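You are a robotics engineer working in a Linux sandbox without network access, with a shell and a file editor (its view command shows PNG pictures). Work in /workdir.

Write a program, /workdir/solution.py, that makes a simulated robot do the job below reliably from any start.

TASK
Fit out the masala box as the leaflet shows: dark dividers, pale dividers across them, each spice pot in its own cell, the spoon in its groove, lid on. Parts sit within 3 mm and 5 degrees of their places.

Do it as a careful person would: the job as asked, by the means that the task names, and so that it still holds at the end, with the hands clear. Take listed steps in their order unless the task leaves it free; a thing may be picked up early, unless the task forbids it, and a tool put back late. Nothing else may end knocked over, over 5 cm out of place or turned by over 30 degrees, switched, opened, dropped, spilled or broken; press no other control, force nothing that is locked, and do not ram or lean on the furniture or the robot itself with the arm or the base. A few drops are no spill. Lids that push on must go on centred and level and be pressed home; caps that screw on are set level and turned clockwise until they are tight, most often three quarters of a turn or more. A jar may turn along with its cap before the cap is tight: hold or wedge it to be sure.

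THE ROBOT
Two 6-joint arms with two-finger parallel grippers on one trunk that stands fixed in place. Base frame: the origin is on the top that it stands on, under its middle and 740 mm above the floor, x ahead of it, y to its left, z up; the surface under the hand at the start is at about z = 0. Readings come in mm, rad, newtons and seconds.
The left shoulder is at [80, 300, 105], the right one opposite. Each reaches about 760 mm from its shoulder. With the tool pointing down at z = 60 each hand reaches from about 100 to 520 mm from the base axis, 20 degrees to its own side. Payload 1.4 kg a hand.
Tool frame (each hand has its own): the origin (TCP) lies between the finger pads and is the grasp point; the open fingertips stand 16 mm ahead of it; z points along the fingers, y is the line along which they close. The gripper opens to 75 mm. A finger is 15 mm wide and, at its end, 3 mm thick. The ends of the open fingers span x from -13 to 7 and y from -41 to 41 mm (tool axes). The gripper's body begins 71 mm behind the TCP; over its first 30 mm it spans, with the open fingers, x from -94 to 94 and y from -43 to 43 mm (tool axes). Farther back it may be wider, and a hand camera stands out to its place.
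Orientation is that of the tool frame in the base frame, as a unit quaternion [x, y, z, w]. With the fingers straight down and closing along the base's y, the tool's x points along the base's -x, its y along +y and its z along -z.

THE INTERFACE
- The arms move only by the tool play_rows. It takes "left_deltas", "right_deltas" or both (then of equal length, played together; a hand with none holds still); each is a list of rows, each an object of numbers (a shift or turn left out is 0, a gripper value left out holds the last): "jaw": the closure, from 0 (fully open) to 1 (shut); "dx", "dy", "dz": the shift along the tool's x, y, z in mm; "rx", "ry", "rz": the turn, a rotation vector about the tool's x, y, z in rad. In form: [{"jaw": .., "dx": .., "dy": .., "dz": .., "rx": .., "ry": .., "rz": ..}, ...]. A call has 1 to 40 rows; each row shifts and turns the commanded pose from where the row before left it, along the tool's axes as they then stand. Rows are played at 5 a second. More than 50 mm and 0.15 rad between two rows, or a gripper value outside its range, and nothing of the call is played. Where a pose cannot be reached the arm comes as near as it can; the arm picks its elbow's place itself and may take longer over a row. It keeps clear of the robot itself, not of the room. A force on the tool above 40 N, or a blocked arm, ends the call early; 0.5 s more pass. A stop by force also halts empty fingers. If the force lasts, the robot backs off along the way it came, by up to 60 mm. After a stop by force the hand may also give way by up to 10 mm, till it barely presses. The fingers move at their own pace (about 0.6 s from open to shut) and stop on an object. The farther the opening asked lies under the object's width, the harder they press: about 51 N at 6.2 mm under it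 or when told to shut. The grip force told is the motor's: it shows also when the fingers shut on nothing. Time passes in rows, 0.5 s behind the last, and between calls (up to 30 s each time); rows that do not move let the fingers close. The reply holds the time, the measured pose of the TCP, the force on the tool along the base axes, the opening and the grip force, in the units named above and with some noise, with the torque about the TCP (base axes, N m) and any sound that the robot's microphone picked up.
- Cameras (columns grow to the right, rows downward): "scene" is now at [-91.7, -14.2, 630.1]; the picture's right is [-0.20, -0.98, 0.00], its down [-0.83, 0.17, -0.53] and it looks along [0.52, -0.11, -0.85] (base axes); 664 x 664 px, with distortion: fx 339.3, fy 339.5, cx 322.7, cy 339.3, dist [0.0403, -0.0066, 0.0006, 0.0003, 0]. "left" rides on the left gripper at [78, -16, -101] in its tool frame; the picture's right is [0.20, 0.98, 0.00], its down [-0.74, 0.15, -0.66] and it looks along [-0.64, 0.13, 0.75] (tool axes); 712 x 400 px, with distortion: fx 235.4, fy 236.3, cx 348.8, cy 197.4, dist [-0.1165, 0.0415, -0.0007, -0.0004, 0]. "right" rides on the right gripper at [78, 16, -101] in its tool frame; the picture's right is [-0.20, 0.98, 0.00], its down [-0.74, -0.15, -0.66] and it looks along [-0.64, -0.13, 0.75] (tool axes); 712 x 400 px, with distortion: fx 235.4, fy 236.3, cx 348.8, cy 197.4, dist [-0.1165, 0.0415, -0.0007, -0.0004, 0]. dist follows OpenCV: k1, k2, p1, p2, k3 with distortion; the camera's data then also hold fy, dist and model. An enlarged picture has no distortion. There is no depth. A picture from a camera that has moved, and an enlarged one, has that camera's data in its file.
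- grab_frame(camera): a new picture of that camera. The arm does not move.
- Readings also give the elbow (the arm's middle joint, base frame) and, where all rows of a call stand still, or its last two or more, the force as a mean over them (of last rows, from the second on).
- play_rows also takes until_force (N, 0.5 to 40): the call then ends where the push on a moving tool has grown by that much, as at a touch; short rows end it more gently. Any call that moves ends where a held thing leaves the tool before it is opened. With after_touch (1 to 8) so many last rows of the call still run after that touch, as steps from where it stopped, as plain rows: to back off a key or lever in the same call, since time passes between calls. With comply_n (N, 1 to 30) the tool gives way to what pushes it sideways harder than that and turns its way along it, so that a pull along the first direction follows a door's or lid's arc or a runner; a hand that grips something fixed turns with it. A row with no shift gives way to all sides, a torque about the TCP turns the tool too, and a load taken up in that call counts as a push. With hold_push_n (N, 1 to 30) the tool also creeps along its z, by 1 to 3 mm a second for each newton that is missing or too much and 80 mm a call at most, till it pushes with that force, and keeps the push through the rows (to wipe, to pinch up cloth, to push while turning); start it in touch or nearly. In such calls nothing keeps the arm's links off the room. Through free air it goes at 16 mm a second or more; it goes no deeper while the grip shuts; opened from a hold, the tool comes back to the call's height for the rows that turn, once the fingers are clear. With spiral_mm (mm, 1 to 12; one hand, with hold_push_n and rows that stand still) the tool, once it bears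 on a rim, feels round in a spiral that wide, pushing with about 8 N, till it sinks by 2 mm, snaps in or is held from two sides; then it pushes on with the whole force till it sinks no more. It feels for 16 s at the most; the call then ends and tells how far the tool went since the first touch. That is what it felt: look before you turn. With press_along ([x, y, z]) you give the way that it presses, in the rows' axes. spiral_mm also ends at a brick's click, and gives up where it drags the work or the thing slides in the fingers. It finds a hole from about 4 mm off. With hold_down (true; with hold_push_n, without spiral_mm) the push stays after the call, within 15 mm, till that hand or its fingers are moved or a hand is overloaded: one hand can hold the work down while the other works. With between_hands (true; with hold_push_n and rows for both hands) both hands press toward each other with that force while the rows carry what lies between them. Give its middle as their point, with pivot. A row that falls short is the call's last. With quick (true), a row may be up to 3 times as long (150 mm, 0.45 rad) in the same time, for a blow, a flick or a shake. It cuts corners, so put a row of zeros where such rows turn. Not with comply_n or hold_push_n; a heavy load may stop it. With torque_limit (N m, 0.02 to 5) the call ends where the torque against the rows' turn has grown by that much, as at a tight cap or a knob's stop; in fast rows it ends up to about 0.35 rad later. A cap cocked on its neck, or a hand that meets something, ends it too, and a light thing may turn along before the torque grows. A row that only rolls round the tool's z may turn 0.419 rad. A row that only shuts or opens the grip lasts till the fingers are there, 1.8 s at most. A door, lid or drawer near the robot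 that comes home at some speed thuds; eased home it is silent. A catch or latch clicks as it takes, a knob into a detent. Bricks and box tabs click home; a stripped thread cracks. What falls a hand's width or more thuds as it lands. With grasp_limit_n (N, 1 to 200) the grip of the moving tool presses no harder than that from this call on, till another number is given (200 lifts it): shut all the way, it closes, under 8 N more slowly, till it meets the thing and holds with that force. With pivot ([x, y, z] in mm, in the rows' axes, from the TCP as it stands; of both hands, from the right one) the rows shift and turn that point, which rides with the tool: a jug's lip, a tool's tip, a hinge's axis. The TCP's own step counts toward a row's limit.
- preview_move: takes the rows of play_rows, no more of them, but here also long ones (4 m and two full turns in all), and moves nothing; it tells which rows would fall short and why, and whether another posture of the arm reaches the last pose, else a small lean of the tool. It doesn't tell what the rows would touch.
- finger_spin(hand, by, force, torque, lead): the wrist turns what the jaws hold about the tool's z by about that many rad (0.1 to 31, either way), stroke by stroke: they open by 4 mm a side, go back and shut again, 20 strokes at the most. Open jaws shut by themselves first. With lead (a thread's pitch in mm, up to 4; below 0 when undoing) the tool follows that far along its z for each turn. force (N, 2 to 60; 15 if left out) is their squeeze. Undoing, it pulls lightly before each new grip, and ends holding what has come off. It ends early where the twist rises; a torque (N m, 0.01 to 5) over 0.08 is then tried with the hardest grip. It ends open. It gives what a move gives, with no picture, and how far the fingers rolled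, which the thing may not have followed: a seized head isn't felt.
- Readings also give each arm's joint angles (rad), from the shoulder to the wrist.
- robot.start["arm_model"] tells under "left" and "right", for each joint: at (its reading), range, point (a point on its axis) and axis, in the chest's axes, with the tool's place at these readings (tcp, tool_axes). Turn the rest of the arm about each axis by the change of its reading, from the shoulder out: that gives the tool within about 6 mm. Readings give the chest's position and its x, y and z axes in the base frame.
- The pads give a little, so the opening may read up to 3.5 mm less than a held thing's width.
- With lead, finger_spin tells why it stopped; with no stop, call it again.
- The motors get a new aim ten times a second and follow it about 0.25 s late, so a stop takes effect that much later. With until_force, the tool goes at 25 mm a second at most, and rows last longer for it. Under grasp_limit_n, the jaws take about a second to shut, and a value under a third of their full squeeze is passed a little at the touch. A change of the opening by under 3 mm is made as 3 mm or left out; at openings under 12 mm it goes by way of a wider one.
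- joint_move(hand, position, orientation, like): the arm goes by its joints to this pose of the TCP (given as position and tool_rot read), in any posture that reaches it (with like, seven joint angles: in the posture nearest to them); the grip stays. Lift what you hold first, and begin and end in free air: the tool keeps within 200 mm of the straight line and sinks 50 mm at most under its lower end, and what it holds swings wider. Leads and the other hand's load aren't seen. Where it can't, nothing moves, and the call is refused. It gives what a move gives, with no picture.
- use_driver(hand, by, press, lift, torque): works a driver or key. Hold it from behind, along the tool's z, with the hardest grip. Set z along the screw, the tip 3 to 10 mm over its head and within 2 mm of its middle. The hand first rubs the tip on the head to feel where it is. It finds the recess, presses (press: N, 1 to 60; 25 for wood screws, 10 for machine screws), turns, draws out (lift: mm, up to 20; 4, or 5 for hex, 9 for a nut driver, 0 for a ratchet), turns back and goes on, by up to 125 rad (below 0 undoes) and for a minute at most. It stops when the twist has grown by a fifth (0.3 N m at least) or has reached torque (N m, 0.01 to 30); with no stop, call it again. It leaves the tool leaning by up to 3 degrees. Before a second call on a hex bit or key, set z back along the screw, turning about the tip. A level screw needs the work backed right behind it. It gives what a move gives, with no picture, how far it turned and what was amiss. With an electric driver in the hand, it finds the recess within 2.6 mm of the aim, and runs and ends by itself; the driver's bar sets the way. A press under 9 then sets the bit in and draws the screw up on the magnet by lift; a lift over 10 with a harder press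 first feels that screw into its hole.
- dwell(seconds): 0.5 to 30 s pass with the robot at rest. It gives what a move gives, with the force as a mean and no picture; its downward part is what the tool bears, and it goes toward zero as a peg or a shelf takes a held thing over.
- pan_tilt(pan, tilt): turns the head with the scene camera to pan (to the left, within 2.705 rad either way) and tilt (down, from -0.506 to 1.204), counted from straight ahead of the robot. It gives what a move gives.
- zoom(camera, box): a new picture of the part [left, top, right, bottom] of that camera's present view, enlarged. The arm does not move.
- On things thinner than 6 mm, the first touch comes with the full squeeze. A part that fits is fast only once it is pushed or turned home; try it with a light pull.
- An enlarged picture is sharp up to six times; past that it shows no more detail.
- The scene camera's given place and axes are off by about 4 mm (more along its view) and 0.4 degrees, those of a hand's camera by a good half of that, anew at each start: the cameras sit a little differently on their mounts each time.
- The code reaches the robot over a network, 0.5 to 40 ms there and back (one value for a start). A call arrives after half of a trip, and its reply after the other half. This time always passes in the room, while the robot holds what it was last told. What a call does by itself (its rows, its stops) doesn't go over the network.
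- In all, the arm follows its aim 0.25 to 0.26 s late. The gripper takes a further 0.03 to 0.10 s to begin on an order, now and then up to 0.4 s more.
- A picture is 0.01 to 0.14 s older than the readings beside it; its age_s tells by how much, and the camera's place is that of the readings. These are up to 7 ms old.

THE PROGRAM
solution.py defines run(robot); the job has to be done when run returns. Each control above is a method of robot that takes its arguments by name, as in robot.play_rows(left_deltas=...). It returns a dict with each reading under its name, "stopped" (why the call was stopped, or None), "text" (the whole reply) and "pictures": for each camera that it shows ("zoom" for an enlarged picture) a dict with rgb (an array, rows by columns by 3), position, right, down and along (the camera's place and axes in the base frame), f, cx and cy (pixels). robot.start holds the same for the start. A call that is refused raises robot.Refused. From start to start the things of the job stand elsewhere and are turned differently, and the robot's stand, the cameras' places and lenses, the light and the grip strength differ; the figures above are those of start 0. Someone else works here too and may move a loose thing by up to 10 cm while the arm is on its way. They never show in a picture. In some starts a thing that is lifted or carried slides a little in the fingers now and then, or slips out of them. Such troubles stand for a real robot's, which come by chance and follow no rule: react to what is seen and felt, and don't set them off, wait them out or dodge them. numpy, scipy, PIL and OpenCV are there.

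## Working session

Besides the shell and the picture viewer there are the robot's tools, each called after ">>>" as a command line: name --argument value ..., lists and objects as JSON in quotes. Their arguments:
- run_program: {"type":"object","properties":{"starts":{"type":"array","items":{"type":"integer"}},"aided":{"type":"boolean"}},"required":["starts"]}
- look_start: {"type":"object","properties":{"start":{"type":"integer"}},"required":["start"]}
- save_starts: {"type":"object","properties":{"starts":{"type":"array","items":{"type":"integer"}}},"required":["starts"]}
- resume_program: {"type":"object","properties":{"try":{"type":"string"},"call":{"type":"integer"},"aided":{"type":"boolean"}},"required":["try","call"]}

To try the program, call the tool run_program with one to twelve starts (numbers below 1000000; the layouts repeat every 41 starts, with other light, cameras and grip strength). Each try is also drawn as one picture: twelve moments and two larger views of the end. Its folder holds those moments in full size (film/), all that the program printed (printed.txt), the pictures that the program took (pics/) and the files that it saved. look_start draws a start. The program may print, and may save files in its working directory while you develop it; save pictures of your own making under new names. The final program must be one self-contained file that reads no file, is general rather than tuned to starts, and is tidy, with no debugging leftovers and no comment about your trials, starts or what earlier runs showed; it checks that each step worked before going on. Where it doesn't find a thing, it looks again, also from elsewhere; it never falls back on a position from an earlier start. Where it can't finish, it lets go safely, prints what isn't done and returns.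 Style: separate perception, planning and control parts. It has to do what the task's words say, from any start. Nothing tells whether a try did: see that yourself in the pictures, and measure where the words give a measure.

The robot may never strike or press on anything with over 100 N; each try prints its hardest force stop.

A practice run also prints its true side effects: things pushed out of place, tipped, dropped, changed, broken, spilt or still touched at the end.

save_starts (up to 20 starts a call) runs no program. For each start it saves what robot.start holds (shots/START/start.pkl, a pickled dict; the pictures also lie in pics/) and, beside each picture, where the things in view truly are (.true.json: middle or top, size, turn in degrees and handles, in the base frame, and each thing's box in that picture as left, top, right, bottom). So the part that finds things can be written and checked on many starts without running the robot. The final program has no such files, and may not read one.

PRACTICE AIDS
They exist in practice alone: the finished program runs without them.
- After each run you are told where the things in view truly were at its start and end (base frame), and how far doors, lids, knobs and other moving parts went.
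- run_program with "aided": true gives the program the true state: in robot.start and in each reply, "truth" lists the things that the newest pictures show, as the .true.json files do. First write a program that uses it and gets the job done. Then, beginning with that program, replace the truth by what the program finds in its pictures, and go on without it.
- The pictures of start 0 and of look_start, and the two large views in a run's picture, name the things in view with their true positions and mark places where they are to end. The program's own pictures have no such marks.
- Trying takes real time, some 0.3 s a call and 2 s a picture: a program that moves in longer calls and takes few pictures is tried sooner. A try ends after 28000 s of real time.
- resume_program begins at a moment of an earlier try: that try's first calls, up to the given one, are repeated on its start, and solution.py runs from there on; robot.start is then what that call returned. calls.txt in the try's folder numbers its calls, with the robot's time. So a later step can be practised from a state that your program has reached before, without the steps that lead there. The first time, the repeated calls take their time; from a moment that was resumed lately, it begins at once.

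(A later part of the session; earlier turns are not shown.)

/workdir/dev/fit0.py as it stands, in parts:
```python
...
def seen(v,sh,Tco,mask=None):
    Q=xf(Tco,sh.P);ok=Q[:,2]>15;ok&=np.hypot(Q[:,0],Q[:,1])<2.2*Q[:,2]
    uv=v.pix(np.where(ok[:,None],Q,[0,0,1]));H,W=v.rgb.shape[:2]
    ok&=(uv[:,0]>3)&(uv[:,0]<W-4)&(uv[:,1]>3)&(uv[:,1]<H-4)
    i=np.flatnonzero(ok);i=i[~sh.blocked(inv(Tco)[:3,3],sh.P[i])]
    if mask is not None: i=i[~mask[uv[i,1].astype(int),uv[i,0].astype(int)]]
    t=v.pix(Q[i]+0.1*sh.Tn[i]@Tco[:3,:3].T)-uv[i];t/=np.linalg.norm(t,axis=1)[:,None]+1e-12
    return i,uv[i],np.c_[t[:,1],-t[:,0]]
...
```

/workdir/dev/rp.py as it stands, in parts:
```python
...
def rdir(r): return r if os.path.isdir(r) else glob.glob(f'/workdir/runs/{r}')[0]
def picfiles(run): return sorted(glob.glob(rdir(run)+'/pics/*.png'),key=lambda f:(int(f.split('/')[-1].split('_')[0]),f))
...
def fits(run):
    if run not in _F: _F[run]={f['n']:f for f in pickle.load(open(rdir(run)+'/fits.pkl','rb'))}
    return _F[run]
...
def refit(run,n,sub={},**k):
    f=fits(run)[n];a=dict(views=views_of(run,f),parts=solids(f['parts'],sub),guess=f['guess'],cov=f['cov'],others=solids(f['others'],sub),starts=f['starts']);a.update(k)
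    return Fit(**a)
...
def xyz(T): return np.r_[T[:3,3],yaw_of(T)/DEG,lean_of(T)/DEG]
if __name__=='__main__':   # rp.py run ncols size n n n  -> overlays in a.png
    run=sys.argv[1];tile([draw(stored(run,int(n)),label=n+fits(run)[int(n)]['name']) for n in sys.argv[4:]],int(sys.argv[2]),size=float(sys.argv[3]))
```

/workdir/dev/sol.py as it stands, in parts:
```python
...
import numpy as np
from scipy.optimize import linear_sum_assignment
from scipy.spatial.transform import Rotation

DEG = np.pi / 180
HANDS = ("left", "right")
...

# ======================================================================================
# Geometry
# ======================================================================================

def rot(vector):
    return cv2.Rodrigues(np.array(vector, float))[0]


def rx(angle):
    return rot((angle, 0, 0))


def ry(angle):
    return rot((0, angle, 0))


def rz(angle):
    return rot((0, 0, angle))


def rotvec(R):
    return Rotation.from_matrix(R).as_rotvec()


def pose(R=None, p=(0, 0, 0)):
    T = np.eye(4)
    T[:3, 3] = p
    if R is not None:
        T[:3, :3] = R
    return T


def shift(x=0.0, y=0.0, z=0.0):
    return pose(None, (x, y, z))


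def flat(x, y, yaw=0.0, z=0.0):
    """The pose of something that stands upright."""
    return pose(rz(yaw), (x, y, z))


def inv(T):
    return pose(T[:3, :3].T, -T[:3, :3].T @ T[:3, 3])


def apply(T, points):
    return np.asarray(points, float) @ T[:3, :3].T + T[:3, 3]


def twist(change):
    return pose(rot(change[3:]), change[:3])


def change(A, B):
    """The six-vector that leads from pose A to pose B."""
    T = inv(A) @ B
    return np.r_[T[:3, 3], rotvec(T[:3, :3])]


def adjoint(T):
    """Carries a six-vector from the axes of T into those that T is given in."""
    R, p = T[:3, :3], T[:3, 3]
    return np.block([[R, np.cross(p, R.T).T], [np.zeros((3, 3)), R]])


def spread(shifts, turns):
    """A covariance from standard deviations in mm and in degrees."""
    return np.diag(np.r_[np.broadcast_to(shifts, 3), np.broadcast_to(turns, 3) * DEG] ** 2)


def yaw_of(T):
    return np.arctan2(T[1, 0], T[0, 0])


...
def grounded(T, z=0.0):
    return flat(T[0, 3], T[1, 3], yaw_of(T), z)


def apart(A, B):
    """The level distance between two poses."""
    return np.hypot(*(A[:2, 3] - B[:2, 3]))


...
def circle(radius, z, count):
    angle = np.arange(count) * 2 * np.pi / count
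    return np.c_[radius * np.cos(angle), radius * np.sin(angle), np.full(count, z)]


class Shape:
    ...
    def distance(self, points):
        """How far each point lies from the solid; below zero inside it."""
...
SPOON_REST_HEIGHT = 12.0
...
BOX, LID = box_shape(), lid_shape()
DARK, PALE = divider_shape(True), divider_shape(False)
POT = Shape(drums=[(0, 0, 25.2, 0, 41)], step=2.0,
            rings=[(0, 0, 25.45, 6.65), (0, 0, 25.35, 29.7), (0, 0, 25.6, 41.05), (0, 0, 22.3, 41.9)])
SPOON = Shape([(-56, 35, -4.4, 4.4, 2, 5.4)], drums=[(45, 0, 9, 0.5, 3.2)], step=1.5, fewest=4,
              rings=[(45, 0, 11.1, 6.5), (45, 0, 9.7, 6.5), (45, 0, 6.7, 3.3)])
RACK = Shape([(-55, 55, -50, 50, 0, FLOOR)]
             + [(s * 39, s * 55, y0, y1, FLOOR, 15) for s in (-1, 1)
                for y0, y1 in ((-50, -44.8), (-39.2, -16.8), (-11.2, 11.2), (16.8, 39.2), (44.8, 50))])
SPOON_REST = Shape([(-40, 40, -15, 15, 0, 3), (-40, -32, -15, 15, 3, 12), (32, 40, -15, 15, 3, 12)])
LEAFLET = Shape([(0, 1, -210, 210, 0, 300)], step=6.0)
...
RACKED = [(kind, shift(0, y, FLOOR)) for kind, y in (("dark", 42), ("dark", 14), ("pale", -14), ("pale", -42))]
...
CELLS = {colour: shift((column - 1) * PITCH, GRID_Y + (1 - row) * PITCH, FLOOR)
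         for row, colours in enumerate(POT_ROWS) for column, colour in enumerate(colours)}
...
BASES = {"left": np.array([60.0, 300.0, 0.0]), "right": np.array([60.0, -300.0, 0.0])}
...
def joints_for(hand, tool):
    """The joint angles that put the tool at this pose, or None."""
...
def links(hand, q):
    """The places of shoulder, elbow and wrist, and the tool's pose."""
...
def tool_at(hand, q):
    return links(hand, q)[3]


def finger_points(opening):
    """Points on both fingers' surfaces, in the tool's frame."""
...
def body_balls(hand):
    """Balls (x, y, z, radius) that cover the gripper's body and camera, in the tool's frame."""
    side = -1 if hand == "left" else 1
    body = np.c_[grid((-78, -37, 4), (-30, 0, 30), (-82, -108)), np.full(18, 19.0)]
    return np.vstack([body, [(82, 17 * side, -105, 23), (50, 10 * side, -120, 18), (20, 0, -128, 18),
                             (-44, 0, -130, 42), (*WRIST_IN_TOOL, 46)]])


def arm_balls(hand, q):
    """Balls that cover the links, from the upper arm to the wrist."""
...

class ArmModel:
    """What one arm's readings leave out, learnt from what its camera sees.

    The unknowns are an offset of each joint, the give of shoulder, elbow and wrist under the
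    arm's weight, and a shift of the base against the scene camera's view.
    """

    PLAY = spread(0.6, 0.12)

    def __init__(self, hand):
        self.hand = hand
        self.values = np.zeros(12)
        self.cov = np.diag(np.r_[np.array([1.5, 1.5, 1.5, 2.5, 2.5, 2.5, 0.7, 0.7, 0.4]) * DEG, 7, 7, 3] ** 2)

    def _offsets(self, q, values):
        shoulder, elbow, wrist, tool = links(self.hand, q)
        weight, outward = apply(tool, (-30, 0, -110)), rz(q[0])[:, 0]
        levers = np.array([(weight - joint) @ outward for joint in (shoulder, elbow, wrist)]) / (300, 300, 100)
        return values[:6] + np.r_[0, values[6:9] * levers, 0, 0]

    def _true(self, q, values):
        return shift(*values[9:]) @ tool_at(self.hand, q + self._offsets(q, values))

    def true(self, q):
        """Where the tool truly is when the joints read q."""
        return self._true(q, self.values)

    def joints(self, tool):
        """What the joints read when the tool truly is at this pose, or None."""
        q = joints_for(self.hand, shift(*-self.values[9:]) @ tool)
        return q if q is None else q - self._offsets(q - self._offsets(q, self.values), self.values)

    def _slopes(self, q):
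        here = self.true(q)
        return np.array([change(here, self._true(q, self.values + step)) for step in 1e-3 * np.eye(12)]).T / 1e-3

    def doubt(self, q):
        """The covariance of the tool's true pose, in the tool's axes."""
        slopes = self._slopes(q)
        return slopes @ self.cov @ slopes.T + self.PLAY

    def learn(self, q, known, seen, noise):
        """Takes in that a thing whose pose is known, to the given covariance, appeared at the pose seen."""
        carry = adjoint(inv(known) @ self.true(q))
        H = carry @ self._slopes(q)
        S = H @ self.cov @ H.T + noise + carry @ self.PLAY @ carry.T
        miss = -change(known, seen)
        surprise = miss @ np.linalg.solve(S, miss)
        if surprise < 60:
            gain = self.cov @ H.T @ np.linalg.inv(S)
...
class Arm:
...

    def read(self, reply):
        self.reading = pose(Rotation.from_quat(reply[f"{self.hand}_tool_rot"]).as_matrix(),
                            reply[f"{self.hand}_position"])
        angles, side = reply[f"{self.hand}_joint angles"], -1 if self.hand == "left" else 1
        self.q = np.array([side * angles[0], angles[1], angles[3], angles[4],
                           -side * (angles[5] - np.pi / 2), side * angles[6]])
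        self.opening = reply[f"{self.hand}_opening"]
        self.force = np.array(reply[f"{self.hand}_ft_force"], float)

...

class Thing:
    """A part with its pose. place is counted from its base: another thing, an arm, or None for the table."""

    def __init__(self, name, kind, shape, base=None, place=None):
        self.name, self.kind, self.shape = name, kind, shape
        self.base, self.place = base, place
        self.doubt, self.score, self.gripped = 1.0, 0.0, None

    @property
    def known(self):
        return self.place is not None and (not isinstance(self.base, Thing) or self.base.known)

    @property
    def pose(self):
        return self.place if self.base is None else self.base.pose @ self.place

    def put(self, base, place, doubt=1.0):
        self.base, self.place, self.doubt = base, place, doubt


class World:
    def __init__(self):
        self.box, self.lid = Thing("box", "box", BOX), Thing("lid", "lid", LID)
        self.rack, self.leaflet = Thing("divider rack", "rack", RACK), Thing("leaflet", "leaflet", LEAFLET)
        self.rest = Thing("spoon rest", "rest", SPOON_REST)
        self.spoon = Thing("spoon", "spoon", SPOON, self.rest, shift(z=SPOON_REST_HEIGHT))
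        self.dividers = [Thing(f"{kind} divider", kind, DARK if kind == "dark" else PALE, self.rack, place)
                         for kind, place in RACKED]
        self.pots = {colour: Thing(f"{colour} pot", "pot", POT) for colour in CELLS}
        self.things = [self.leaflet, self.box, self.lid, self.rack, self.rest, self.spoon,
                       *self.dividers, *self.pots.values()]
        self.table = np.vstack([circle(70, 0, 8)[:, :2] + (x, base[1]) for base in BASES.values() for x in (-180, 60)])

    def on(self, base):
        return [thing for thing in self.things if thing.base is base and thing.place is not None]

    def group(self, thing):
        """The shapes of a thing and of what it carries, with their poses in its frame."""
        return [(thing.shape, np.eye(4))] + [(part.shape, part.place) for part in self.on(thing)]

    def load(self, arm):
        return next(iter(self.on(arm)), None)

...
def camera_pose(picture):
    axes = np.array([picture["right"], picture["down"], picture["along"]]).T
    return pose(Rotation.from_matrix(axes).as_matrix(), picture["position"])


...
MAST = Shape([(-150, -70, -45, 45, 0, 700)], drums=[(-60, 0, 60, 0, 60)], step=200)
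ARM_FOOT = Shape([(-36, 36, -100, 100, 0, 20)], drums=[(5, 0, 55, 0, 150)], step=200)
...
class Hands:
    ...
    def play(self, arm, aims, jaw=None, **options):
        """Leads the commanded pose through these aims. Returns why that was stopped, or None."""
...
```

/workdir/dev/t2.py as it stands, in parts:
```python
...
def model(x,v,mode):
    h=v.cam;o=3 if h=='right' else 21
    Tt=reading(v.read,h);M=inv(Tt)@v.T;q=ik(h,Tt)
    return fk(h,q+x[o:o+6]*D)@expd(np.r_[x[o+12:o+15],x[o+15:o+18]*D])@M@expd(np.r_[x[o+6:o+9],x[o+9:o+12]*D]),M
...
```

>>> run_program --starts '[1,11]'

```text
start 1: the program ran to its end; ended at 28 s after 454 calls; force stops 0; side effects: none; picture: runs/017_start1/film.png
truly, at the start (base frame, mm): wooden masala box middle [327.0, -53.0, 17.0], turned -89.0 degrees; dark divider middle [414.0, 191.0, 19.0], turned -13.0 degrees; pale divider middle [401.0, 136.0, 19.0], turned -13.0 degrees; dark divider middle [407.0, 164.0, 19.0], turned -13.0 degrees; pale divider middle [395.0, 109.0, 19.0], turned -13.0 degrees; yellow turmeric pot middle [100.0, -148.0, 21.0], turned -101.0 degrees; red chilli pot middle [469.0, 402.0, 21.0], turned -67.0 degrees; green cardamom pot middle [221.0, -394.0, 21.0], turned -97.0 degrees; black mustard pot middle [142.0, 70.0, 21.0], turned -172.0 degrees; white salt pot middle [306.0, 318.0, 21.0], turned 24.0 degrees; brown cumin pot middle [218.0, -488.0, 21.0], turned 103.0 degrees; orange mace pot middle [229.0, 464.0, 21.0], turned -94.0 degrees; pink rose petal pot middle [199.0, 154.0, 21.0], turned 26.0 degrees; beige sesame pot middle [548.0, 279.0, 21.0], turned 4.0 degrees; little wooden spice spoon middle [166.0, -69.0, 16.0], turned -83.0 degrees; glazed masala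 box lid middle [390.0, -327.0, 28.0], turned 4.0 degrees
truly, at the end (base frame, mm): wooden masala box middle [327.0, -53.0, 17.0], turned -89.0 degrees; dark divider middle [414.0, 191.0, 19.0], turned -13.0 degrees; pale divider middle [401.0, 136.0, 19.0], turned -13.0 degrees; dark divider middle [407.0, 164.0, 19.0], turned -13.0 degrees; pale divider middle [395.0, 109.0, 19.0], turned -13.0 degrees; yellow turmeric pot middle [100.0, -148.0, 21.0], turned -101.0 degrees; red chilli pot middle [469.0, 402.0, 21.0], turned -67.0 degrees; green cardamom pot middle [221.0, -394.0, 21.0], turned -97.0 degrees; black mustard pot middle [142.0, 70.0, 21.0], turned -172.0 degrees; white salt pot middle [306.0, 318.0, 21.0], turned 24.0 degrees; brown cumin pot middle [218.0, -488.0, 21.0], turned 103.0 degrees; orange mace pot middle [229.0, 464.0, 21.0], turned -94.0 degrees; pink rose petal pot middle [199.0, 154.0, 21.0], turned 26.0 degrees; beige sesame pot middle [548.0, 279.0, 21.0], turned 4.0 degrees; little wooden spice spoon middle [166.0, -69.0, 16.0], turned -83.0 degrees; glazed masala box lid middle [390.0, -327.0, 28.0], turned 4.0 degrees
calls 4 real 69s

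start 11: the program ran to its end; ended at 17 s after 454 calls; force stops 0; side effects: none; picture: runs/017_start11/film.png
truly, at the start (base frame, mm): wooden masala box middle [374.0, -262.0, 17.0], turned -93.0 degrees; dark divider middle [359.0, -7.0, 19.0], turned -6.0 degrees; pale divider middle [353.0, -63.0, 19.0], turned -6.0 degrees; dark divider middle [356.0, -35.0, 19.0], turned -6.0 degrees; pale divider middle [350.0, -91.0, 19.0], turned -6.0 degrees; red chilli pot middle [138.0, 154.0, 21.0], turned -171.0 degrees; green cardamom pot middle [179.0, -534.0, 21.0], turned -65.0 degrees; black mustard pot middle [183.0, 47.0, 21.0], turned 99.0 degrees; white salt pot middle [136.0, -46.0, 21.0], turned -64.0 degrees; brown cumin pot middle [151.0, -176.0, 21.0], turned 2.0 degrees; orange mace pot middle [327.0, 92.0, 21.0], turned -73.0 degrees; pink rose petal pot middle [600.0, 87.0, 21.0], turned 43.0 degrees; beige sesame pot middle [498.0, 99.0, 21.0], turned -129.0 degrees; little wooden spice spoon middle [217.0, -263.0, 16.0], turned -99.0 degrees; glazed masala box lid middle [423.0, -539.0, 28.0], turned 8.0 degrees; little spoon rest middle [217.0, -263.0, 6.0], turned -99.0 degrees
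truly, at the end (base frame, mm): wooden masala box middle [374.0, -262.0, 17.0], turned -93.0 degrees; dark divider middle [359.0, -7.0, 19.0], turned -6.0 degrees; pale divider middle [353.0, -63.0, 19.0], turned -6.0 degrees; dark divider middle [356.0, -35.0, 19.0], turned -6.0 degrees; pale divider middle [350.0, -91.0, 19.0], turned -6.0 degrees; yellow turmeric pot middle [144.0, -370.0, 21.0], turned -160.0 degrees; red chilli pot middle [138.0, 154.0, 21.0], turned -171.0 degrees; green cardamom pot middle [179.0, -534.0, 21.0], turned -65.0 degrees; black mustard pot middle [183.0, 47.0, 21.0], turned 99.0 degrees; white salt pot middle [136.0, -46.0, 21.0], turned -64.0 degrees; brown cumin pot middle [151.0, -176.0, 21.0], turned 2.0 degrees; orange mace pot middle [327.0, 92.0, 21.0], turned -73.0 degrees; pink rose petal pot middle [600.0, 87.0, 21.0], turned 43.0 degrees; beige sesame pot middle [498.0, 99.0, 21.0], turned -129.0 degrees; little wooden spice spoon middle [217.0, -263.0, 16.0], turned -99.0 degrees; glazed masala box lid middle [423.0, -539.0, 28.0], turned 8.0 degrees
calls 4 real 60s
```

```bash
cd /workdir/dev; grep -v "^#\|^>>\|END" ../runs/017_start1/log.txt | head -5 | cut -c1-700; python3 - <<'E'
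import pickle,re,collections
C=collections.Counter()
for s in (1,11):
    for h,aims,t in pickle.load(open(f'../runs/017_start{s}/prev.pkl','rb')):
        C[re.sub(r'[-\d.]+','#',t)[:260]]+=1
for k,v in C.most_common(8): print(v,k)
E
```

```text
{'stopped': None, 'text': "left hand would fall short: row 5, 6, 7, 8, 9, 10, 11, 12, 13, 14, 15, 16, 17, 18, 19, 20, 21, 22, 23, 24, 25, 26, 27, 28, 29, 30, 31, 32 (row 5: the arm would meet the robot's body; short by 18.0 mm and 0.035 rad; no clear posture reaches the last pose from here; it does with the tool turned by [-0.436, -0.052, 0.279] rad about the base axes)", 'left hand would fall short': "row 5, 6, 7, 8, 9, 10, 11, 12, 13, 14, 15, 16, 17, 18, 19, 20, 21, 22, 23, 24, 25, 26, 27, 28, 29, 30, 31, 32 (row 5: the arm would meet the robot's body; short by 18.0 mm and 0.035 rad; no clear posture reaches the last pose from here; it does with the tool turned by [-0.436, -0.052, 0.279] r
{'stopped': None, 'text': "right hand would fall short: row 24, 25, 26, 27, 28 (row 24: the arm would meet the robot's body; short by 4.0 mm and 0.0 rad; no clear posture reaches the last pose from here)", 'right hand would fall short': "row 24, 25, 26, 27, 28 (row 24: the arm would meet the robot's body; short by 4.0 mm and 0.0 rad; no clear posture reaches the last pose from here)", 'pictures': {}}
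{'stopped': None, 'text': "left hand would fall short: row 7, 8, 9, 10, 11, 12, 13, 14, 15, 16, 17, 18, 19, 20, 21, 22, 23, 24, 25, 26, 27, 28, 29, 30, 31, 32 (row 7: the arm would meet the robot's body; short by 13.0 mm and 0.035 rad; another posture of the arm reaches the last pose)", 'left hand would fall short': "row 7, 8, 9, 10, 11, 12, 13, 14, 15, 16, 17, 18, 19, 20, 21, 22, 23, 24, 25, 26, 27, 28, 29, 30, 31, 32 (row 7: the arm would meet the robot's body; short by 13.0 mm and 0.035 rad; another posture of the arm reaches the last pose)", 'pictures': {}}
{'stopped': None, 'text': "right hand would fall short: row 17, 18, 19, 20, 21, 22, 23, 24, 25, 26, 27, 28, 29, 30, 31, 32 (row 17: the arm would meet the robot's body; short by 10.0 mm and 0.0 rad; no clear posture reaches the last pose from here; it does with the tool turned by [-0.07, -0.314, -0.419] rad about the base axes)", 'right hand would fall short': "row 17, 18, 19, 20, 21, 22, 23, 24, 25, 26, 27, 28, 29, 30, 31, 32 (row 17: the arm would meet the robot's body; short by 10.0 mm and 0.0 rad; no clear posture reaches the last pose from here; it does with the tool turned by [-0.07, -0.314, -0.419] rad about the base axes)", 'pictures': {}}
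{'stopped': None, 'text': 'every row is in reach', 'every row is in reach': '', 'pictures': {}}
359 every row is in reach
28 left hand would fall short: row #, #, #, #, # (row #: the arm would meet the robot's body; short by # mm and # rad; no clear posture reaches the last pose from here)
21 right hand would fall short: row #, #, #, #, # (row #: the arm would meet the robot's body; short by # mm and # rad; no clear posture reaches the last pose from here)
18 right hand would fall short: row #, #, #, #, #, #, #, #, #, # (row #: the arm would meet the robot's body; short by # mm and # rad; no clear posture reaches the last pose from here)
14 right hand would fall short: row #, #, #, #, #, #, #, # (row #: the arm would meet the robot's body; short by # mm and # rad; no clear posture reaches the last pose from here)
14 right hand would fall short: row #, #, #, #, #, #, #, #, #, #, # (row #: the arm would meet the robot's body; short by # mm and # rad; no clear posture reaches the last pose from here)
13 left hand would fall short: row #, #, #, #, #, #, #, #, #, #, # (row #: the arm would meet the robot's body; short by # mm and # rad; no clear posture reaches the last pose from here)
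12 left hand would fall short: row # (row #: the arm would meet the robot's body; short by # mm and # rad; no clear posture reaches the last pose from here; it does with the tool turned by [#, #, #] rad about the base axes)
```

```bash
cd /workdir/dev; cat > q4.py <<'E'
from rp import *
import re
S=[]
for s in (1,11):
    for h,aims,t in pickle.load(open(f'../runs/017_start{s}/prev.pkl','rb')):
        m=re.search(r'\(row (\d+): ([^;]*); short by ([\d.]+) mm',t)
        if m:
            k=int(m[1])-1
            if k>=7 and 'body' in m[2]: S+=[(h,aims[k],1,float(m[3])),(h,aims[k-1],0,0)]
        else: S.append((h,aims[-1],0,0))
def gaps(h,T,op=75):
    q=joints_for(h,T);b=body_balls(h);f=finger_points(op);L=arm_balls(h,q)
    P=np.vstack([apply(T,f),apply(T,b[:,:3]),L[:,:3]]);r=np.r_[np.zeros(len(f)),b[:,3],L[:,3]];nh=len(f)+len(b)
    o={}
    oth=HANDS[1-HANDS.index(h)]
    def g(d): i=d.argmin();return d[i],i-len(f),P[i]
    o['own']=g(ARM_FOOT.distance(P[:nh]-BASES[h])-r[:nh]);o['oth']=g(ARM_FOOT.distance(P-BASES[oth])-r);o['mast']=g(MAST.distance(P)-r)
    o['upper']=g((np.linalg.norm(P[:nh,None]-L[:2,:3],axis=-1)-L[:2,3]).min(1)-r[:nh])
    pk=np.r_[0,-30*DEG,74*DEG,46*DEG,0,0];B=arm_balls(oth,pk)
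    o['otharm']=g((np.linalg.norm(P[:,None]-B[:,:3],axis=-1)-B[:,3]).min(1)-r)
    return o
if __name__=='__main__':
  R=[]
  for h,T,bad,by in S:
    o=gaps(h,T);k=min(o,key=lambda k:o[k][0]);R.append((k,bad,o[k][0],o[k][1],o[k][2],h,T,by))
  for k in ('own','oth','mast','upper','otharm'):
    for bad in (1,0):
        v=np.array([r[2] for r in R if r[0]==k and r[1]==bad])
        if len(v): print(k,bad,len(v),np.percentile(v,[0,5,25,50,75,95,100]))
  for r in sorted([r for r in R if r[1]],key=lambda r:-r[2])[:25]: print(r[0],r[5][0],'%.0f'%r[2],'pt',r[3],r[4]-(BASES[r[5]] if r[0] in('own','upper') else 0),'tcp',r[6][:3,3],r[7])
E
python3 q4.py
```

```text
own 1 163 [-26.8 -21.4  -9.3   2.4  13.6  31.2  48.6]
own 0 368 [-26.  -13.5   3.3  22.5  41.2  64.5  96.1]
oth 1 24 [-1.2  6.  16.8 23.1 30.7 52.  56.9]
oth 0 67 [-1.2 11.  23.8 36.7 56.9 89.1 96.8]
mast 1 99 [-13.9  -4.1  11.6  28.1  39.3  54.7  69.4]
mast 0 191 [-23.3  -1.3  18.6  33.3  48.5  77.7 102.6]
upper 1 39 [-19.9 -18.1 -13.1  -9.6  -5.8   7.9  27.1]
upper 0 57 [-14.8 -13.9  -7.3  -4.    9.3  71.1  91.9]
otharm 0 1 [13.3 13.3 13.3 13.3 13.3 13.3 13.3]
mast l 69 pt -2 [ -0.6  18.8 240. ] tcp [ 40.9  -9.4 155. ] 6.0
mast l 61 pt 18 [ 14.  -15.9 143.6] tcp [ 89.3 -77.5  51. ] 9.0
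mast l 61 pt -22 [41.7 31.9 99. ] tcp [98.2 47.3 75. ] 12.0
oth r 57 pt 4 [ 81.2 170.1 143.1] tcp [73.8 98.2 51. ] 3.0
mast r 56 pt 18 [  9.1  10.3 160.6] tcp [ 69.5 -13.   43. ] 10.0
mast l 55 pt 18 [  8.1  14.4 152.6] tcp [72.1 24.6 35. ] 8.0
oth r 55 pt 4 [ 73.6 171.3 135.1] tcp [73.1 98.9 43. ] 6.0
mast r 55 pt 18 [ 29.9 -71.4 115. ] tcp [ 61.9  59.  115. ] 4.0
mast r 54 pt 22 [ 29.1 -59.6 229. ] tcp [138.7  -7.7 107. ] 7.0
mast r 53 pt 18 [ 22.2   4.8 132.9] tcp [ 57.3 124.4  83. ] 6.0
mast l 53 pt 18 [  6.1 -32.1 134.6] tcp [139.4 -43.4 123. ] 9.0
mast l 52 pt 0 [  1.2 -15.9 255.1] tcp [ 73.   -7.3 163. ] 10.0
mast r 52 pt 18 [ 28.9  -4.  129.3] tcp [122.3 -60.5  51. ] 5.0
mast l 49 pt -62 [-21.2 -30.4 139.7] tcp [ 11.1 -57.  147. ] 8.0
mast l 49 pt 18 [  1.8 -15.1 196.9] tcp [  57.6 -126.6  147. ] 5.0
own r 49 pt -1 [ 50.9 103.3  66.1] tcp [ 208.4 -199.8   51. ] 6.0
mast r 48 pt 22 [ 24.1  46.8 324.1] tcp [ 40.9 149.4 187. ] 7.0
own l 47 pt -11 [  7.4 132.3  54.8] tcp [108.  499.2  35. ] 5.0
mast r 47 pt -27 [ 34.9 -45.2  73.7] tcp [ 87.9 -28.9  59. ] 8.0
mast r 47 pt -31 [42.9 19.9 73.5] tcp [76.  50.8 51. ] 10.0
mast r 46 pt 18 [ -0.6 -35.3 135.7] tcp [127.6 -51.4  99. ] 8.0
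mast r 45 pt 4 [ -6.   11.8 289. ] tcp [ 30.4  28.4 179. ] 7.0
mast r 44 pt -7 [-26.2 -33.4 218.7] tcp [ 29.7  20.1 187. ] 4.0
own r 43 pt 5 [-28.8 112.3 105.5] tcp [103.3 -85.3  51. ] 10.0
mast l 43 pt -12 [26.6 50.6 75. ] tcp [ 49.5 116.9  35. ] 8.0
```

```bash
cd /workdir/dev; cp -r s s_016; python3 - <<'E'
def sub(f,a,b):
    s=open(f).read(); assert s.count(a)==1,(f,a,s.count(a)); open(f,'w').write(s.replace(a,b))
def cut(f,a,b,new):
    s=open(f).read(); i=s.index(a); j=s.index(b,i) if b else len(s); open(f,'w').write(s[:i]+new+s[j:])
sub('s/10_geometry.py',"from scipy.optimize import linear_sum_assignment\n","from scipy.linalg import block_diag\nfrom scipy.optimize import linear_sum_assignment\n")
open('s/25_estimate.py','w').write('''

# ======================================================================================
# Estimation
# ======================================================================================

class Estimate:
    """Numbers that are only roughly known, with one covariance for them all: a Kalman filter.

    Its methods take where, a function that gives a pose, and the unknowns on which that depends.
    """

    def __init__(self):
        self.values, self.cov = np.zeros(0), np.zeros((0, 0))

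    def add(self, deviations):
        """Takes in new unknowns that start at zero. Returns their indices."""
        self.values = np.r_[self.values, np.zeros(len(deviations))]
        self.cov = block_diag(self.cov, np.diag(np.square(deviations)))
        return list(range(len(self.values) - len(deviations), len(self.values)))

    def loosen(self, unknowns, deviations):
        self.cov[unknowns, unknowns] += np.square(deviations)

    def _slopes(self, where, unknowns):
        here, slopes = where(), np.zeros((6, len(self.values)))
        for i in unknowns:
            self.values[i] += 1e-4
            slopes[:, i] = change(here, where()) / 1e-4
            self.values[i] -= 1e-4
        return slopes

    def doubt(self, where, unknowns):
        """The covariance of the pose."""
        H = self._slopes(where, unknowns)
        return H @ self.cov @ H.T

    def surprise(self, where, unknowns, seen, noise):
        miss = change(where(), seen)
        return miss @ np.linalg.solve(self.doubt(where, unknowns) + noise, miss)

    def learn(self, where, unknowns, seen, noise):
        """Takes in that the pose was seen here. A very surprising sight counts for less."""
        noise = noise * max(1.0, self.surprise(where, unknowns, seen, noise) / 25)
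        before = self.values
        for _ in range(2):
            H = self._slopes(where, unknowns)
            gain = self.cov @ H.T @ np.linalg.inv(H @ self.cov @ H.T + noise)
            self.values = before + gain @ (change(where(), seen) + H @ (self.values - before))
        self.cov -= gain @ H @ self.cov
        self.cov = (self.cov + self.cov.T) / 2
''')
cut('s/30_arms.py','class ArmModel:','    def read(self, reply):','''class ArmModel:
    """What one arm's readings leave out.

    The unknowns are an offset of each joint, the give of shoulder, elbow and wrist under the
    arm's weight, and a shift of its base.
    """

    def __init__(self, hand, estimate):
        self.hand, self.estimate = hand, estimate
        self.unknowns = estimate.add(np.r_[np.array([1.2, 1.5, 1.5, 2.5, 2.5, 2.5, 0.7, 0.7, 0.4]) * DEG, 3, 3, 2])

    def _offsets(self, q):
        values = self.estimate.values[self.unknowns]
        shoulder, elbow, wrist, tool = links(self.hand, q)
        weight, outward = apply(tool, (-30, 0, -110)), rz(q[0])[:, 0]
        levers = np.array([(weight - joint) @ outward for joint in (shoulder, elbow, wrist)]) / (300, 300, 100)
        return values[:6] + np.r_[0, values[6:9] * levers, 0, 0]

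    def _base(self):
        return shift(*self.estimate.values[self.unknowns[9:]])

    def true(self, q):
        """Where the tool truly is when the joints read q."""
        return self._base() @ tool_at(self.hand, q + self._offsets(q))

    def joints(self, tool):
        """What the joints read when the tool truly is at this pose, or None."""
        q = joints_for(self.hand, inv(self._base()) @ tool)
        return q if q is None else q - self._offsets(q - self._offsets(q))


class Arm:
    """One arm as it was last read, and what it was last told."""

    def __init__(self, hand, start, estimate):
        self.hand, self.model = hand, ArmModel(hand, estimate)
        self.read(start)
        self.aim, self.aim_sure = self.reading, False
        self.park = np.r_[self.q[0], -30 * DEG, 74 * DEG, 46 * DEG, 0, 0]
        self.calibrated = False

''')
cut('s/35_world.py','class Thing:','    def on(self, base):','''class Thing:
    """A part with its pose. place is counted from its base: another thing, an arm, or None for the table."""

    def __init__(self, estimate, name, kind, shape):
        self.estimate, self.name, self.kind, self.shape = estimate, name, kind, shape
        self.base, self.place, self.unknowns = None, None, []
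        self.gripped = self.last_seen = None
        self.score = 0.0

    @property
    def known(self):
        return self.place is not None and (not isinstance(self.base, Thing) or self.base.known)

    @property
    def pose(self):
        if self.unknowns:
            return self.place @ flat(*self.estimate.values[self.unknowns])
        return self.place if self.base is None else self.base.pose @ self.place

    def put(self, base, place):
        self.base, self.place, self.unknowns = base, place, []

    def stand(self, place, doubt):
        """Has it stand upright on the table, within about this distance of the place."""
        self.put(None, place)
        self.unknowns = self.estimate.add(np.zeros(3))
        self.nudged(doubt)

    def nudged(self, by):
        if self.unknowns:
            turn = 0 if self.kind == "pot" else by / np.linalg.norm(self.shape.bounds[1, :2])
            self.estimate.loosen(self.unknowns, (by, by, turn))

    def lose(self):
        if self.known:
            self.last_seen = self.pose
        self.put(None, None)


class World:
    def __init__(self):
        self.estimate = Estimate()
        self.things = []
        self.leaflet = self._new("leaflet", "leaflet", LEAFLET)
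        self.box, self.lid = self._new("box", "box", BOX), self._new("lid", "lid", LID)
        self.rack, self.rest = self._new("divider rack", "rack", RACK), self._new("spoon rest", "rest", SPOON_REST)
        self.spoon = self._new("spoon", "spoon", SPOON, self.rest, shift(z=SPOON_REST_HEIGHT))
        self.dividers = [self._new(f"{kind} divider", kind, DARK if kind == "dark" else PALE, self.rack, place)
                         for kind, place in RACKED]
        self.pots = {colour: self._new(f"{colour} pot", "pot", POT) for colour in CELLS}
        self.table = np.vstack([circle(70, 0, 8)[:, :2] + (x, base[1]) for base in BASES.values() for x in (-180, 60)])

    def _new(self, name, kind, shape, base=None, place=None):
        self.things.append(Thing(self.estimate, name, kind, shape))
        self.things[-1].put(base, place)
        return self.things[-1]

''')
E
cat > q5.py <<'E'
# replay logged sightings through the joint filter
from rp import *
from q3 import qof
import sol
def sightings(run):
    F=fits(run);rec={n:(nm,k,r) for n,nm,k,r in pickle.load(open(rdir(run)+'/rec.pkl','rb'))};pics=picfiles(run)
    st=pickle.load(open(rdir(run)+'/start.pkl','rb'));moves=sorted(n for n in rec if 'left_joint angles' in rec[n][2]);out=[];mounts={}
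    for n,f in F.items():
        nm,k,r=rec.get(f['call'],(None,{},None));h=k.get('camera')
        m=[x for x in moves if x<=f['call']];r=rec[m[-1]][2] if m else st
        if f['name']=='fing':
            R=pose(Rotation.from_quat(st[h+'_tool_rot']).as_matrix(),st[h+'_position']);mounts[h]=inv(f['pose'])@f['views'][0][1];continue
        if f['score']<0.5 or not f['truth'] or h is None: continue
        key={'BOX':'masala box','POT':'pot','RAC':'divider','LID':'lid'}.get(f['name'][:3])
        if not key or h=='scene' and f['score']<0.58: continue
        if key in('pot','lid') and h!='scene' and (abs(f['pose'][2,3])>4 or r[h+'_opening']<65 and key=='pot' or r[h+'_opening']<40): continue
        T=[t for t in f['truth'] if key in t['name'] and (key!='masala box' or 'lid' not in t['name'])]
        if not T: continue
        t=min(T,key=lambda t:np.hypot(*(np.array(t['centre'][:2])-f['pose'][:2,3])))
        if key=='divider': t=dict(name='rack',centre=None)
        elif np.hypot(*(np.array(t['centre'][:2])-f['pose'][:2,3]))>30 or (key=='pot' and t['centre'][2]!=21): continue
        if out and out[-1]['call']==f['call'] and out[-1]['name']==t['name']:
            if out[-1]['score']>f['score']: continue
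            out.pop()
        given=camera_pose(json.load(open(pics[f['views'][0][0]][:-3]+'json')))
        out.append(dict(call=f['call'],n=n,cam=h,name=t['name'],truth=t['centre'],r=r,X=inv(f['views'][0][1])@f['pose'],given=given,score=f['score'],old=f['pose'][:3,3]-f['guess'][:3,3],oldpos=f['pose'][:3,3],group=len(f['parts'])>1 and f['parts'][1][0]=='LID'))
    cache=rdir(run)+'/noise.pkl';N=pickle.load(open(cache,'rb')) if os.path.exists(cache) else {}
    for o in out:
        if o['n'] not in N: N[o['n']]=refit(run,o['n'],guess=F[o['n']]['pose'],cov=spread(1,0.3) if 'pot' not in o['name'] else spread(1,(.3,.3,.01)),starts=6).noise
        o['noise']=N[o['n']]
    pickle.dump(N,open(cache,'wb'))
    return st,mounts,out
def filt(st,mounts,out,hp=spread(1.2,0.2),sp=spread(0.7,0.06),rng=0.3,nud=0.4):
    E=Estimate();arms={h:Arm(h,st,E) for h in HANDS};sc=E.add(np.r_[3,3,5,.3*DEG,.3*DEG,.3*DEG]);things={};R=[];lastq={}
    for o in out:
        if o['cam']=='scene': cam=lambda:o['given']@twist(E.values[sc]);unk=sc;play=sp
        else: a=arms[o['cam']];a.read(o['r']);cam=lambda:a.pose@mounts[o['cam']];unk=a.model.unknowns;play=hp
        kind='pot' if 'pot' in o['name'] else 'x';seen=cam()@o['X'];t=things.get(o['name'])
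        new=t is None or apart(t.pose,seen)>45 or kind!='pot' and abs(yaw_of(inv(t.pose)@seen))>0.5
        if new:
            t=things[o['name']]=Thing(E,o['name'],kind,POT if kind=='pot' else BOX);t.stand(grounded(seen),30)
        X=o['X']
        if kind=='pot': X=X@flat(0,0,-yaw_of(inv(t.pose)@seen))
        T=inv(X)@o['X'];A=adjoint(T);noise=A@o['noise']@A.T
        C=adjoint(inv(X));ray=np.r_[inv(X)[:3,3],0,0,0]*rng/(2*np.linalg.norm(t.shape.bounds[1,:2]))
        noise=noise+C@play@C.T+np.outer(ray,ray)+spread(0,(0.5,0.5,30) if kind=='pot' else 0.05)
        where=lambda:inv(cam())@t.pose;u=unk+t.unknowns
        if o['cam']!='scene':
            q=a.q;far=np.abs(q-lastq.get(o['cam'],9)).max()>0.2;lastq[o['cam']]=q
            if far and not new and not o['group']: R.append((o['name'][:6],o['cam'][0],o['call'],seen[:3,3]-t.pose[:3,3],np.sqrt(np.diag(E.doubt(where,u)))[:3],o['old']))
            if 'box' in o['name'] and 'lid' not in o['name']: t.nudged(nud)
        if E.surprise(where,u,X,noise)>25: t.nudged(20)
        E.learn(where,u,X,noise)
    return R
if __name__=='__main__':
    from multiprocessing import Pool
    runs=[f'016_start{s}' for s in (1,2,3,6,7,8,9,10,11,13,14,15)]
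    D=Pool(6).map(sightings,runs);pickle.dump(D,open('sight.pkl','wb'))
    for run,d in zip(runs,D):
        R=filt(*d);e=np.array([r[3] for r in R]);o=np.array([r[5] for r in R]);w=max(R,key=lambda r:np.abs(r[3]).max())
        print(run[4:],len(R),'new rms',np.sqrt((e**2).mean(0)),'max',np.abs(e).max(0),'old rms',np.sqrt((o**2).mean(0)),'max',np.abs(o).max(0),'worst',w[:5])
E
sh build.sh; time python3 q5.py
```

```text
start1 29 new rms [1.9 2.4 1.3] max [5.5 8.  3.3] old rms [1.9 1.7 1.4] max [5.1 4.1 3.4] worst ('green ', 'r', 224, array([-5.5, -8. , -0.9]), array([3.7, 4.1, 1. ]))
start2 27 new rms [1.9 2.  1.2] max [5.6 4.3 2.7] old rms [1.5 1.5 1.1] max [4.  3.5 2.5] worst ('red ch', 'l', 202, array([-5.6, -1.8,  2.5]), array([1.6, 1.8, 0.4]))
start3 32 new rms [1.6 1.7 1.6] max [3.6 5.9 3.8] old rms [3.  2.1 1.6] max [9.6 5.1 3.4] worst ('rack', 'r', 79, array([-3.6,  5.9,  3.8]), array([2.9, 2.2, 4.1]))
start6 29 new rms [1.2 1.9 1.2] max [2.9 4.4 2.9] old rms [1.4 1.5 1. ] max [3.9 3.4 2.6] worst ('green ', 'l', 198, array([ 0.4, -4.4,  2.9]), array([1.5, 1.4, 0.4]))
start7 31 new rms [1.5 2.4 1.4] max [3.6 8.8 3.4] old rms [1.4 1.7 1.3] max [3.3 5.9 2.6] worst ('yellow', 'l', 152, array([-0.3, -8.8,  2.5]), array([1.6, 1.5, 0.3]))
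start8 36 new rms [1.4 1.7 1.1] max [4.  3.5 3.2] old rms [1.8 1.6 1.1] max [4.9 3.6 3. ] worst ('black ', 'l', 319, array([-4. ,  2.2,  2. ]), array([1.6, 1.8, 0.6]))
start9 8 new rms [0.9 1.6 1.2] max [1.8 2.3 2.6] old rms [0.8 1.2 1.2] max [1.3 1.8 2.6] worst ('rack', 'l', 38, array([ 0.9,  1.5, -2.6]), array([2.8, 2.8, 0.9]))
start10 30 new rms [2.  2.3 1.7] max [6.  4.8 4.8] old rms [2.7 1.7 1.8] max [9.  3.8 5.4] worst ('yellow', 'r', 173, array([-6. , -2.8,  2.1]), array([2.1, 1.9, 0.9]))
start11 13 new rms [5.7 3.2 1.2] max [19.8  9.6  4. ] old rms [4.9 3.3 0.9] max [16.6 10.8  2.8] worst ('yellow', 'r', 184, array([-19.8,   9.6,   0.3]), array([18.4,  9.2,  0.7]))
start13 21 new rms [6.  1.5 1.4] max [27.2  3.4  3. ] old rms [1.6 4.3 1.2] max [ 4.  11.1  2.8] worst ('orange', 'l', 337, array([27.2,  2.2, -1.8]), array([5.5, 9.1, 1.3]))
start14 31 new rms [1.1 1.9 1.7] max [2.7 6.4 4. ] old rms [1.5 1.1 1.8] max [3.3 3.8 4. ] worst ('rack', 'r', 125, array([-0.7,  6.4,  1.8]), array([2.8, 1.4, 3.6]))
start15 16 new rms [1.5 2.7 1.8] max [3.4 5.8 3.6] old rms [1.  3.7 1.8] max [ 3.2 13.5  3.9] worst ('yellow', 'l', 197, array([ 3.3, -5.8,  2.6]), array([1.7, 1.8, 0.4]))
real	1m45.053s
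user	2m52.584s
sys	0m7.738s
```

```bash
cd /workdir/dev; awk '/checkpoint call 326/,/call 999/' ../runs/016_start13/log.txt | cut -c1-170 | head -32; cat > q6.py <<'E'
from rp import *
from scipy.optimize import least_squares
D=pickle.load(open('sight.pkl','rb'))
for st,m,out in D[:8]:
    S=[o for o in out if o['cam']=='scene' and o['truth'] and o['call']<70]
    def res(x,full=False):
        r=[]
        for o in S:
            c=o['given']@twist(x*np.r_[3,3,5,.3*DEG,.3*DEG,.3*DEG]);zc=o['truth'][2] if 'pot' in o['name'] else 17 if 'lid' not in o['name'] else 28
            p=apply(c@o['X'],(0,0,zc));e=c[:3,3];t=np.array(o['truth'])
            if 'pot' in o['name']: g=e+(p-e)*(t[2]-e[2])/(p[2]-e[2]);r.append(np.r_[(g-t)[:2],0.1*(p-t)[2]])
            else: r.append(p-t)
        return np.array(r) if full else np.r_[np.ravel(r)/0.5,x]
    s=least_squares(res,np.zeros(6));print(s.x,' '.join(f"{o['name'][:3]}{r}" for o,r in zip(S,res(s.x,True))))
E
python3 q6.py
```

```text
== checkpoint call 326 orange pot
>> bring orange pot 
>> calibrate left
#327 t=355.8 play_rows r n=26 jaw=[]  p=[ 316.9 -296.9  502.9] F=[ 0.7 -0.7 -0.5] op=58.3 g=0.1
#328 t=361.1 play_rows l n=23 jaw=[]  p=[310.6 -51.2 199.4] F=[-6.4 10.6 -8. ] op=75.0 g=0.0
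#329 t=0.0 grab_frame ['left']
   fit309 BOX+17 sc=0.58 n=1500 moved=[-27.8 -12.3 -23.1  -4.7   4.   -5.6] at=[ 376.9 -137.5  -23.1  -97.     6.2]
#330 t=364.0 play_rows l n=9 jaw=[]  p=[316.4 -91.3 142.3] F=[  7.4 -10.6   6.2] op=75.0 g=0.1
#331 t=0.0 grab_frame ['left']
   fit310 BOX+17 sc=0.60 n=1500 moved=[ 4.6  1.   4.4 -0.4 -0.5  0.2] at=[ 389.4 -170.1    4.4  -91.1    0.6]
#332 t=368.3 play_rows l n=18 jaw=[]  p=[386.5 -52.5 144.1] F=[-4.5  3.9 -3.1] op=75.0 g=0.2
#333 t=0.0 grab_frame ['left']
   fit311 BOX+17 sc=0.35 n=1500 moved=[ 2.2  3.5  4.7  0.2 -0.3  0.1] at=[ 391.9 -167.8    4.7  -91.1    0.4]
#334 t=370.9 play_rows l n=9 jaw=[]  p=[356.  -71.1 126. ] F=[ 6.1 -7.1  4.4] op=75.0 g=0.1
#335 t=0.0 grab_frame ['left']
   fit312 BOX+17 sc=0.55 n=1500 moved=[ 4.1 -0.8  1.9 -0.2 -0.3 -0.1] at=[ 387.6 -169.6    1.9  -91.3    0.4]
>> take orange pot [left tilt 23 cost 2.7]
#336 t=375.2 play_rows l n=18 jaw=[0.0]  p=[504.7 230.9  84.1] F=[-3.6 -0.8 -1.4] op=75.0 g=0.0
#337 t=0.0 zoom ['left', [217, 20, 483, 170]]
   fit313 POT sc=0.80 n=266 moved=[ 2.2  5.7 -0.2 -0.1  0.3 -0. ] at=[510.4 234.8  -0.2   0.1   0.3]
#338 t=376.4 play_rows l n=3 jaw=[]  p=[509.3 240.   65.9] F=[-1.   1.   0.2] op=75.0 g=0.1
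#339 t=0.0 zoom ['left', [202, 31, 478, 186]]
   fit314 POT sc=0.78 n=266 moved=[ 0.7 -0.9 -0.4 -0.1  0.3 -0. ] at=[510.1 231.2  -0.4   0.1   0.3]
#340 t=377.5 play_rows l n=2 jaw=[]  p=[509.  238.4  60.7] F=[-3.4 -0.1 -0.9] op=75.0 g=0.0
#341 t=378.8 play_rows l n=4 jaw=[]  p=[510.9 238.   42.4] F=[0.3 0.2 0. ] op=75.0 g=0.0
#342 t=379.7 play_rows l n=2 jaw=[]  p=[508.4 238.1  36. ] F=[0.6 0.2 0.4] op=75.0 g=0.1
#343 t=380.6 play_rows l n=2 jaw=[]  p=[508.4 237.9  36.5] F=[-2.4  1.  -0.6] op=75.0 g=0.1
#344 t=381.6 play_rows l n=2 jaw=[]  p=[510.4 238.   39.8] F=[-1.6  0.3 -0.8] op=75.0 g=0.1
#345 t=383.0 play_rows l n=1 jaw=[1.0]  p=[510.4 237.8  39.8] F=[1.1 0.4 0.6] op=48.4 g=56.4
#346 t=384.6 play_rows l n=5 jaw=[]  p=[510.  237.1  80.4] F=[ 0.5 -0.7 -1.1] op=48.4 g=56.0
>> set_down orange pot [left tilt 23 cost 2.7]
#347 t=388.8 play_rows l n=18 jaw=[]  p=[359.3 -79.8 103.2] F=[-8.  11.4 -6.8] op=48.0 g=54.0
[ 0.4  0.1 -0.2 -0.7 -0.4  1.7] woo[ 0.4  0.1 -0.7] gla[-0.6  0.2  0.5] bla[-0.2 -0.  -0.3] bei[-0.3  0.3 -0.1] whi[ 0.3  0.3 -0.2] pin[-0.3 -0.4 -0.3] yel[ 0.1 -0.4 -0.3] bro[-0.1 -0.1 -0.4] gre[ 0.2 -0.1 -0.4] ora[ 0.4 -0.2 -0.3] red[-0.1  0.3 -0.3]
[-0.8 -1.3 -0.4  0.5 -0.4  0.5] woo[-0.2 -0.2 -0.6] gla[-0.4  0.1  0.1] red[-0.2  0.  -0.3] gre[ 0.5 -0.2 -0.3] bro[-0.1 -0.3 -0.3] ora[ 0.2  0.3 -0.3] whi[-0.2  0.1 -0.2] pin[ 0.2  0.2 -0.2] yel[-0.2 -0.2 -0.3] bei[ 0.4 -0.  -0.3] bla[-0.   0.2 -0.3]
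[ 0.7  0.7  0.6  1.1 -0.   0.6] woo[ 0.1 -0.2 -0.7] bla[-0.1  0.3 -0.4] gre[ 0.2 -0.3 -0.4] bei[-0.1  0.3 -0.3] red[-0.3  0.4 -0.4] pin[ 0.4 -0.1 -0.3] ora[-0.2 -0.2 -0.3] gla[-0.4 -0.3  0.1] bro[ 0.2 -0.4 -0.4] whi[ 0.2  0.  -0.2] yel[-0.   0.4 -0.3]
[ 0.6 -0.1 -1.6 -0.4 -0.8  0.3] woo[-0.1  0.3 -0.6] gla[-0.1  0.1  0.4] bro[-0.2 -0.3 -0.3] gre[ 0.5  0.1 -0.3] ora[-0.1 -0.4 -0.4] whi[ 0.1  0.4 -0.3] red[-0.3  0.3 -0.4] yel[ 0.  -0.4 -0.4] bei[ 0.4 -0.1 -0.2] bla[ 0.1 -0.2 -0.3] pin[-0.5  0.2 -0.4]
[0.5 0.1 0.1 0.3 0.6 0.7] woo[-0.3 -0.2 -0.7] gla[-0.3  0.5  0.3] bla[ 0.1  0.3 -0.4] bro[ 0.  -0.3 -0.4] gre[-0.2 -0.1 -0.3] bei[ 0.2 -0.1 -0.3] pin[ 0.1 -0.1 -0.4] ora[ 0.4 -0.3 -0.3] yel[ 0.2 -0.1 -0.4] red[ 0.1  0.1 -0.3] whi[-0.3  0.4 -0.3]
[ 0.2 -0.1  0.1  0.2  1.3  0. ] woo[-0.  -0.  -0.5] gla[-0.1 -0.2  0.2] bei[ 0.4  0.2 -0.3] bro[ 0.4 -0.1 -0.3] pin[-0.4 -0.4 -0.3] whi[ 0.3  0.1 -0.3] red[ 0.1  0.  -0.3] ora[-0.4  0.4 -0.3] yel[-0.5  0.3 -0.4] bla[ 0.   0.1 -0.4] gre[ 0.2 -0.5 -0.4]
[-1.3  0.2 -1.6 -0.4 -1.7  0.5] woo[-0.1  0.1 -0.5] gla[-0.1 -0.3  0.3] bro[ 0.1 -0.3 -0.3] gre[-0.2 -0.4 -0.3] whi[ 0.   0.5 -0.3] pin[-0.2  0.4 -0.3] ora[-0.   0.1 -0.2] yel[ 0.1  0.  -0.4] bla[ 0.2 -0.3 -0.4] bei[-0.1  0.3 -0.2] red[ 0.4 -0.1 -0.3]
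[-0.6  0.1  0.3 -0.4 -0.7 -1.3] woo[-0.3  0.  -0.7] bla[ 0.6 -0.1 -0.3] gre[ 0.1 -0.  -0.4] bei[ 0.4  0.2 -0.2] pin[ 0.1  0.4 -0.3] whi[-0.   0.2 -0.3] red[-0.3 -0.6 -0.3] ora[-0.3 -0.1 -0.3] gla[-0.6 -0.   0.2] bro[ 0.3  0.1 -0.3] yel[ 0.  -0.2 -0.5]
```

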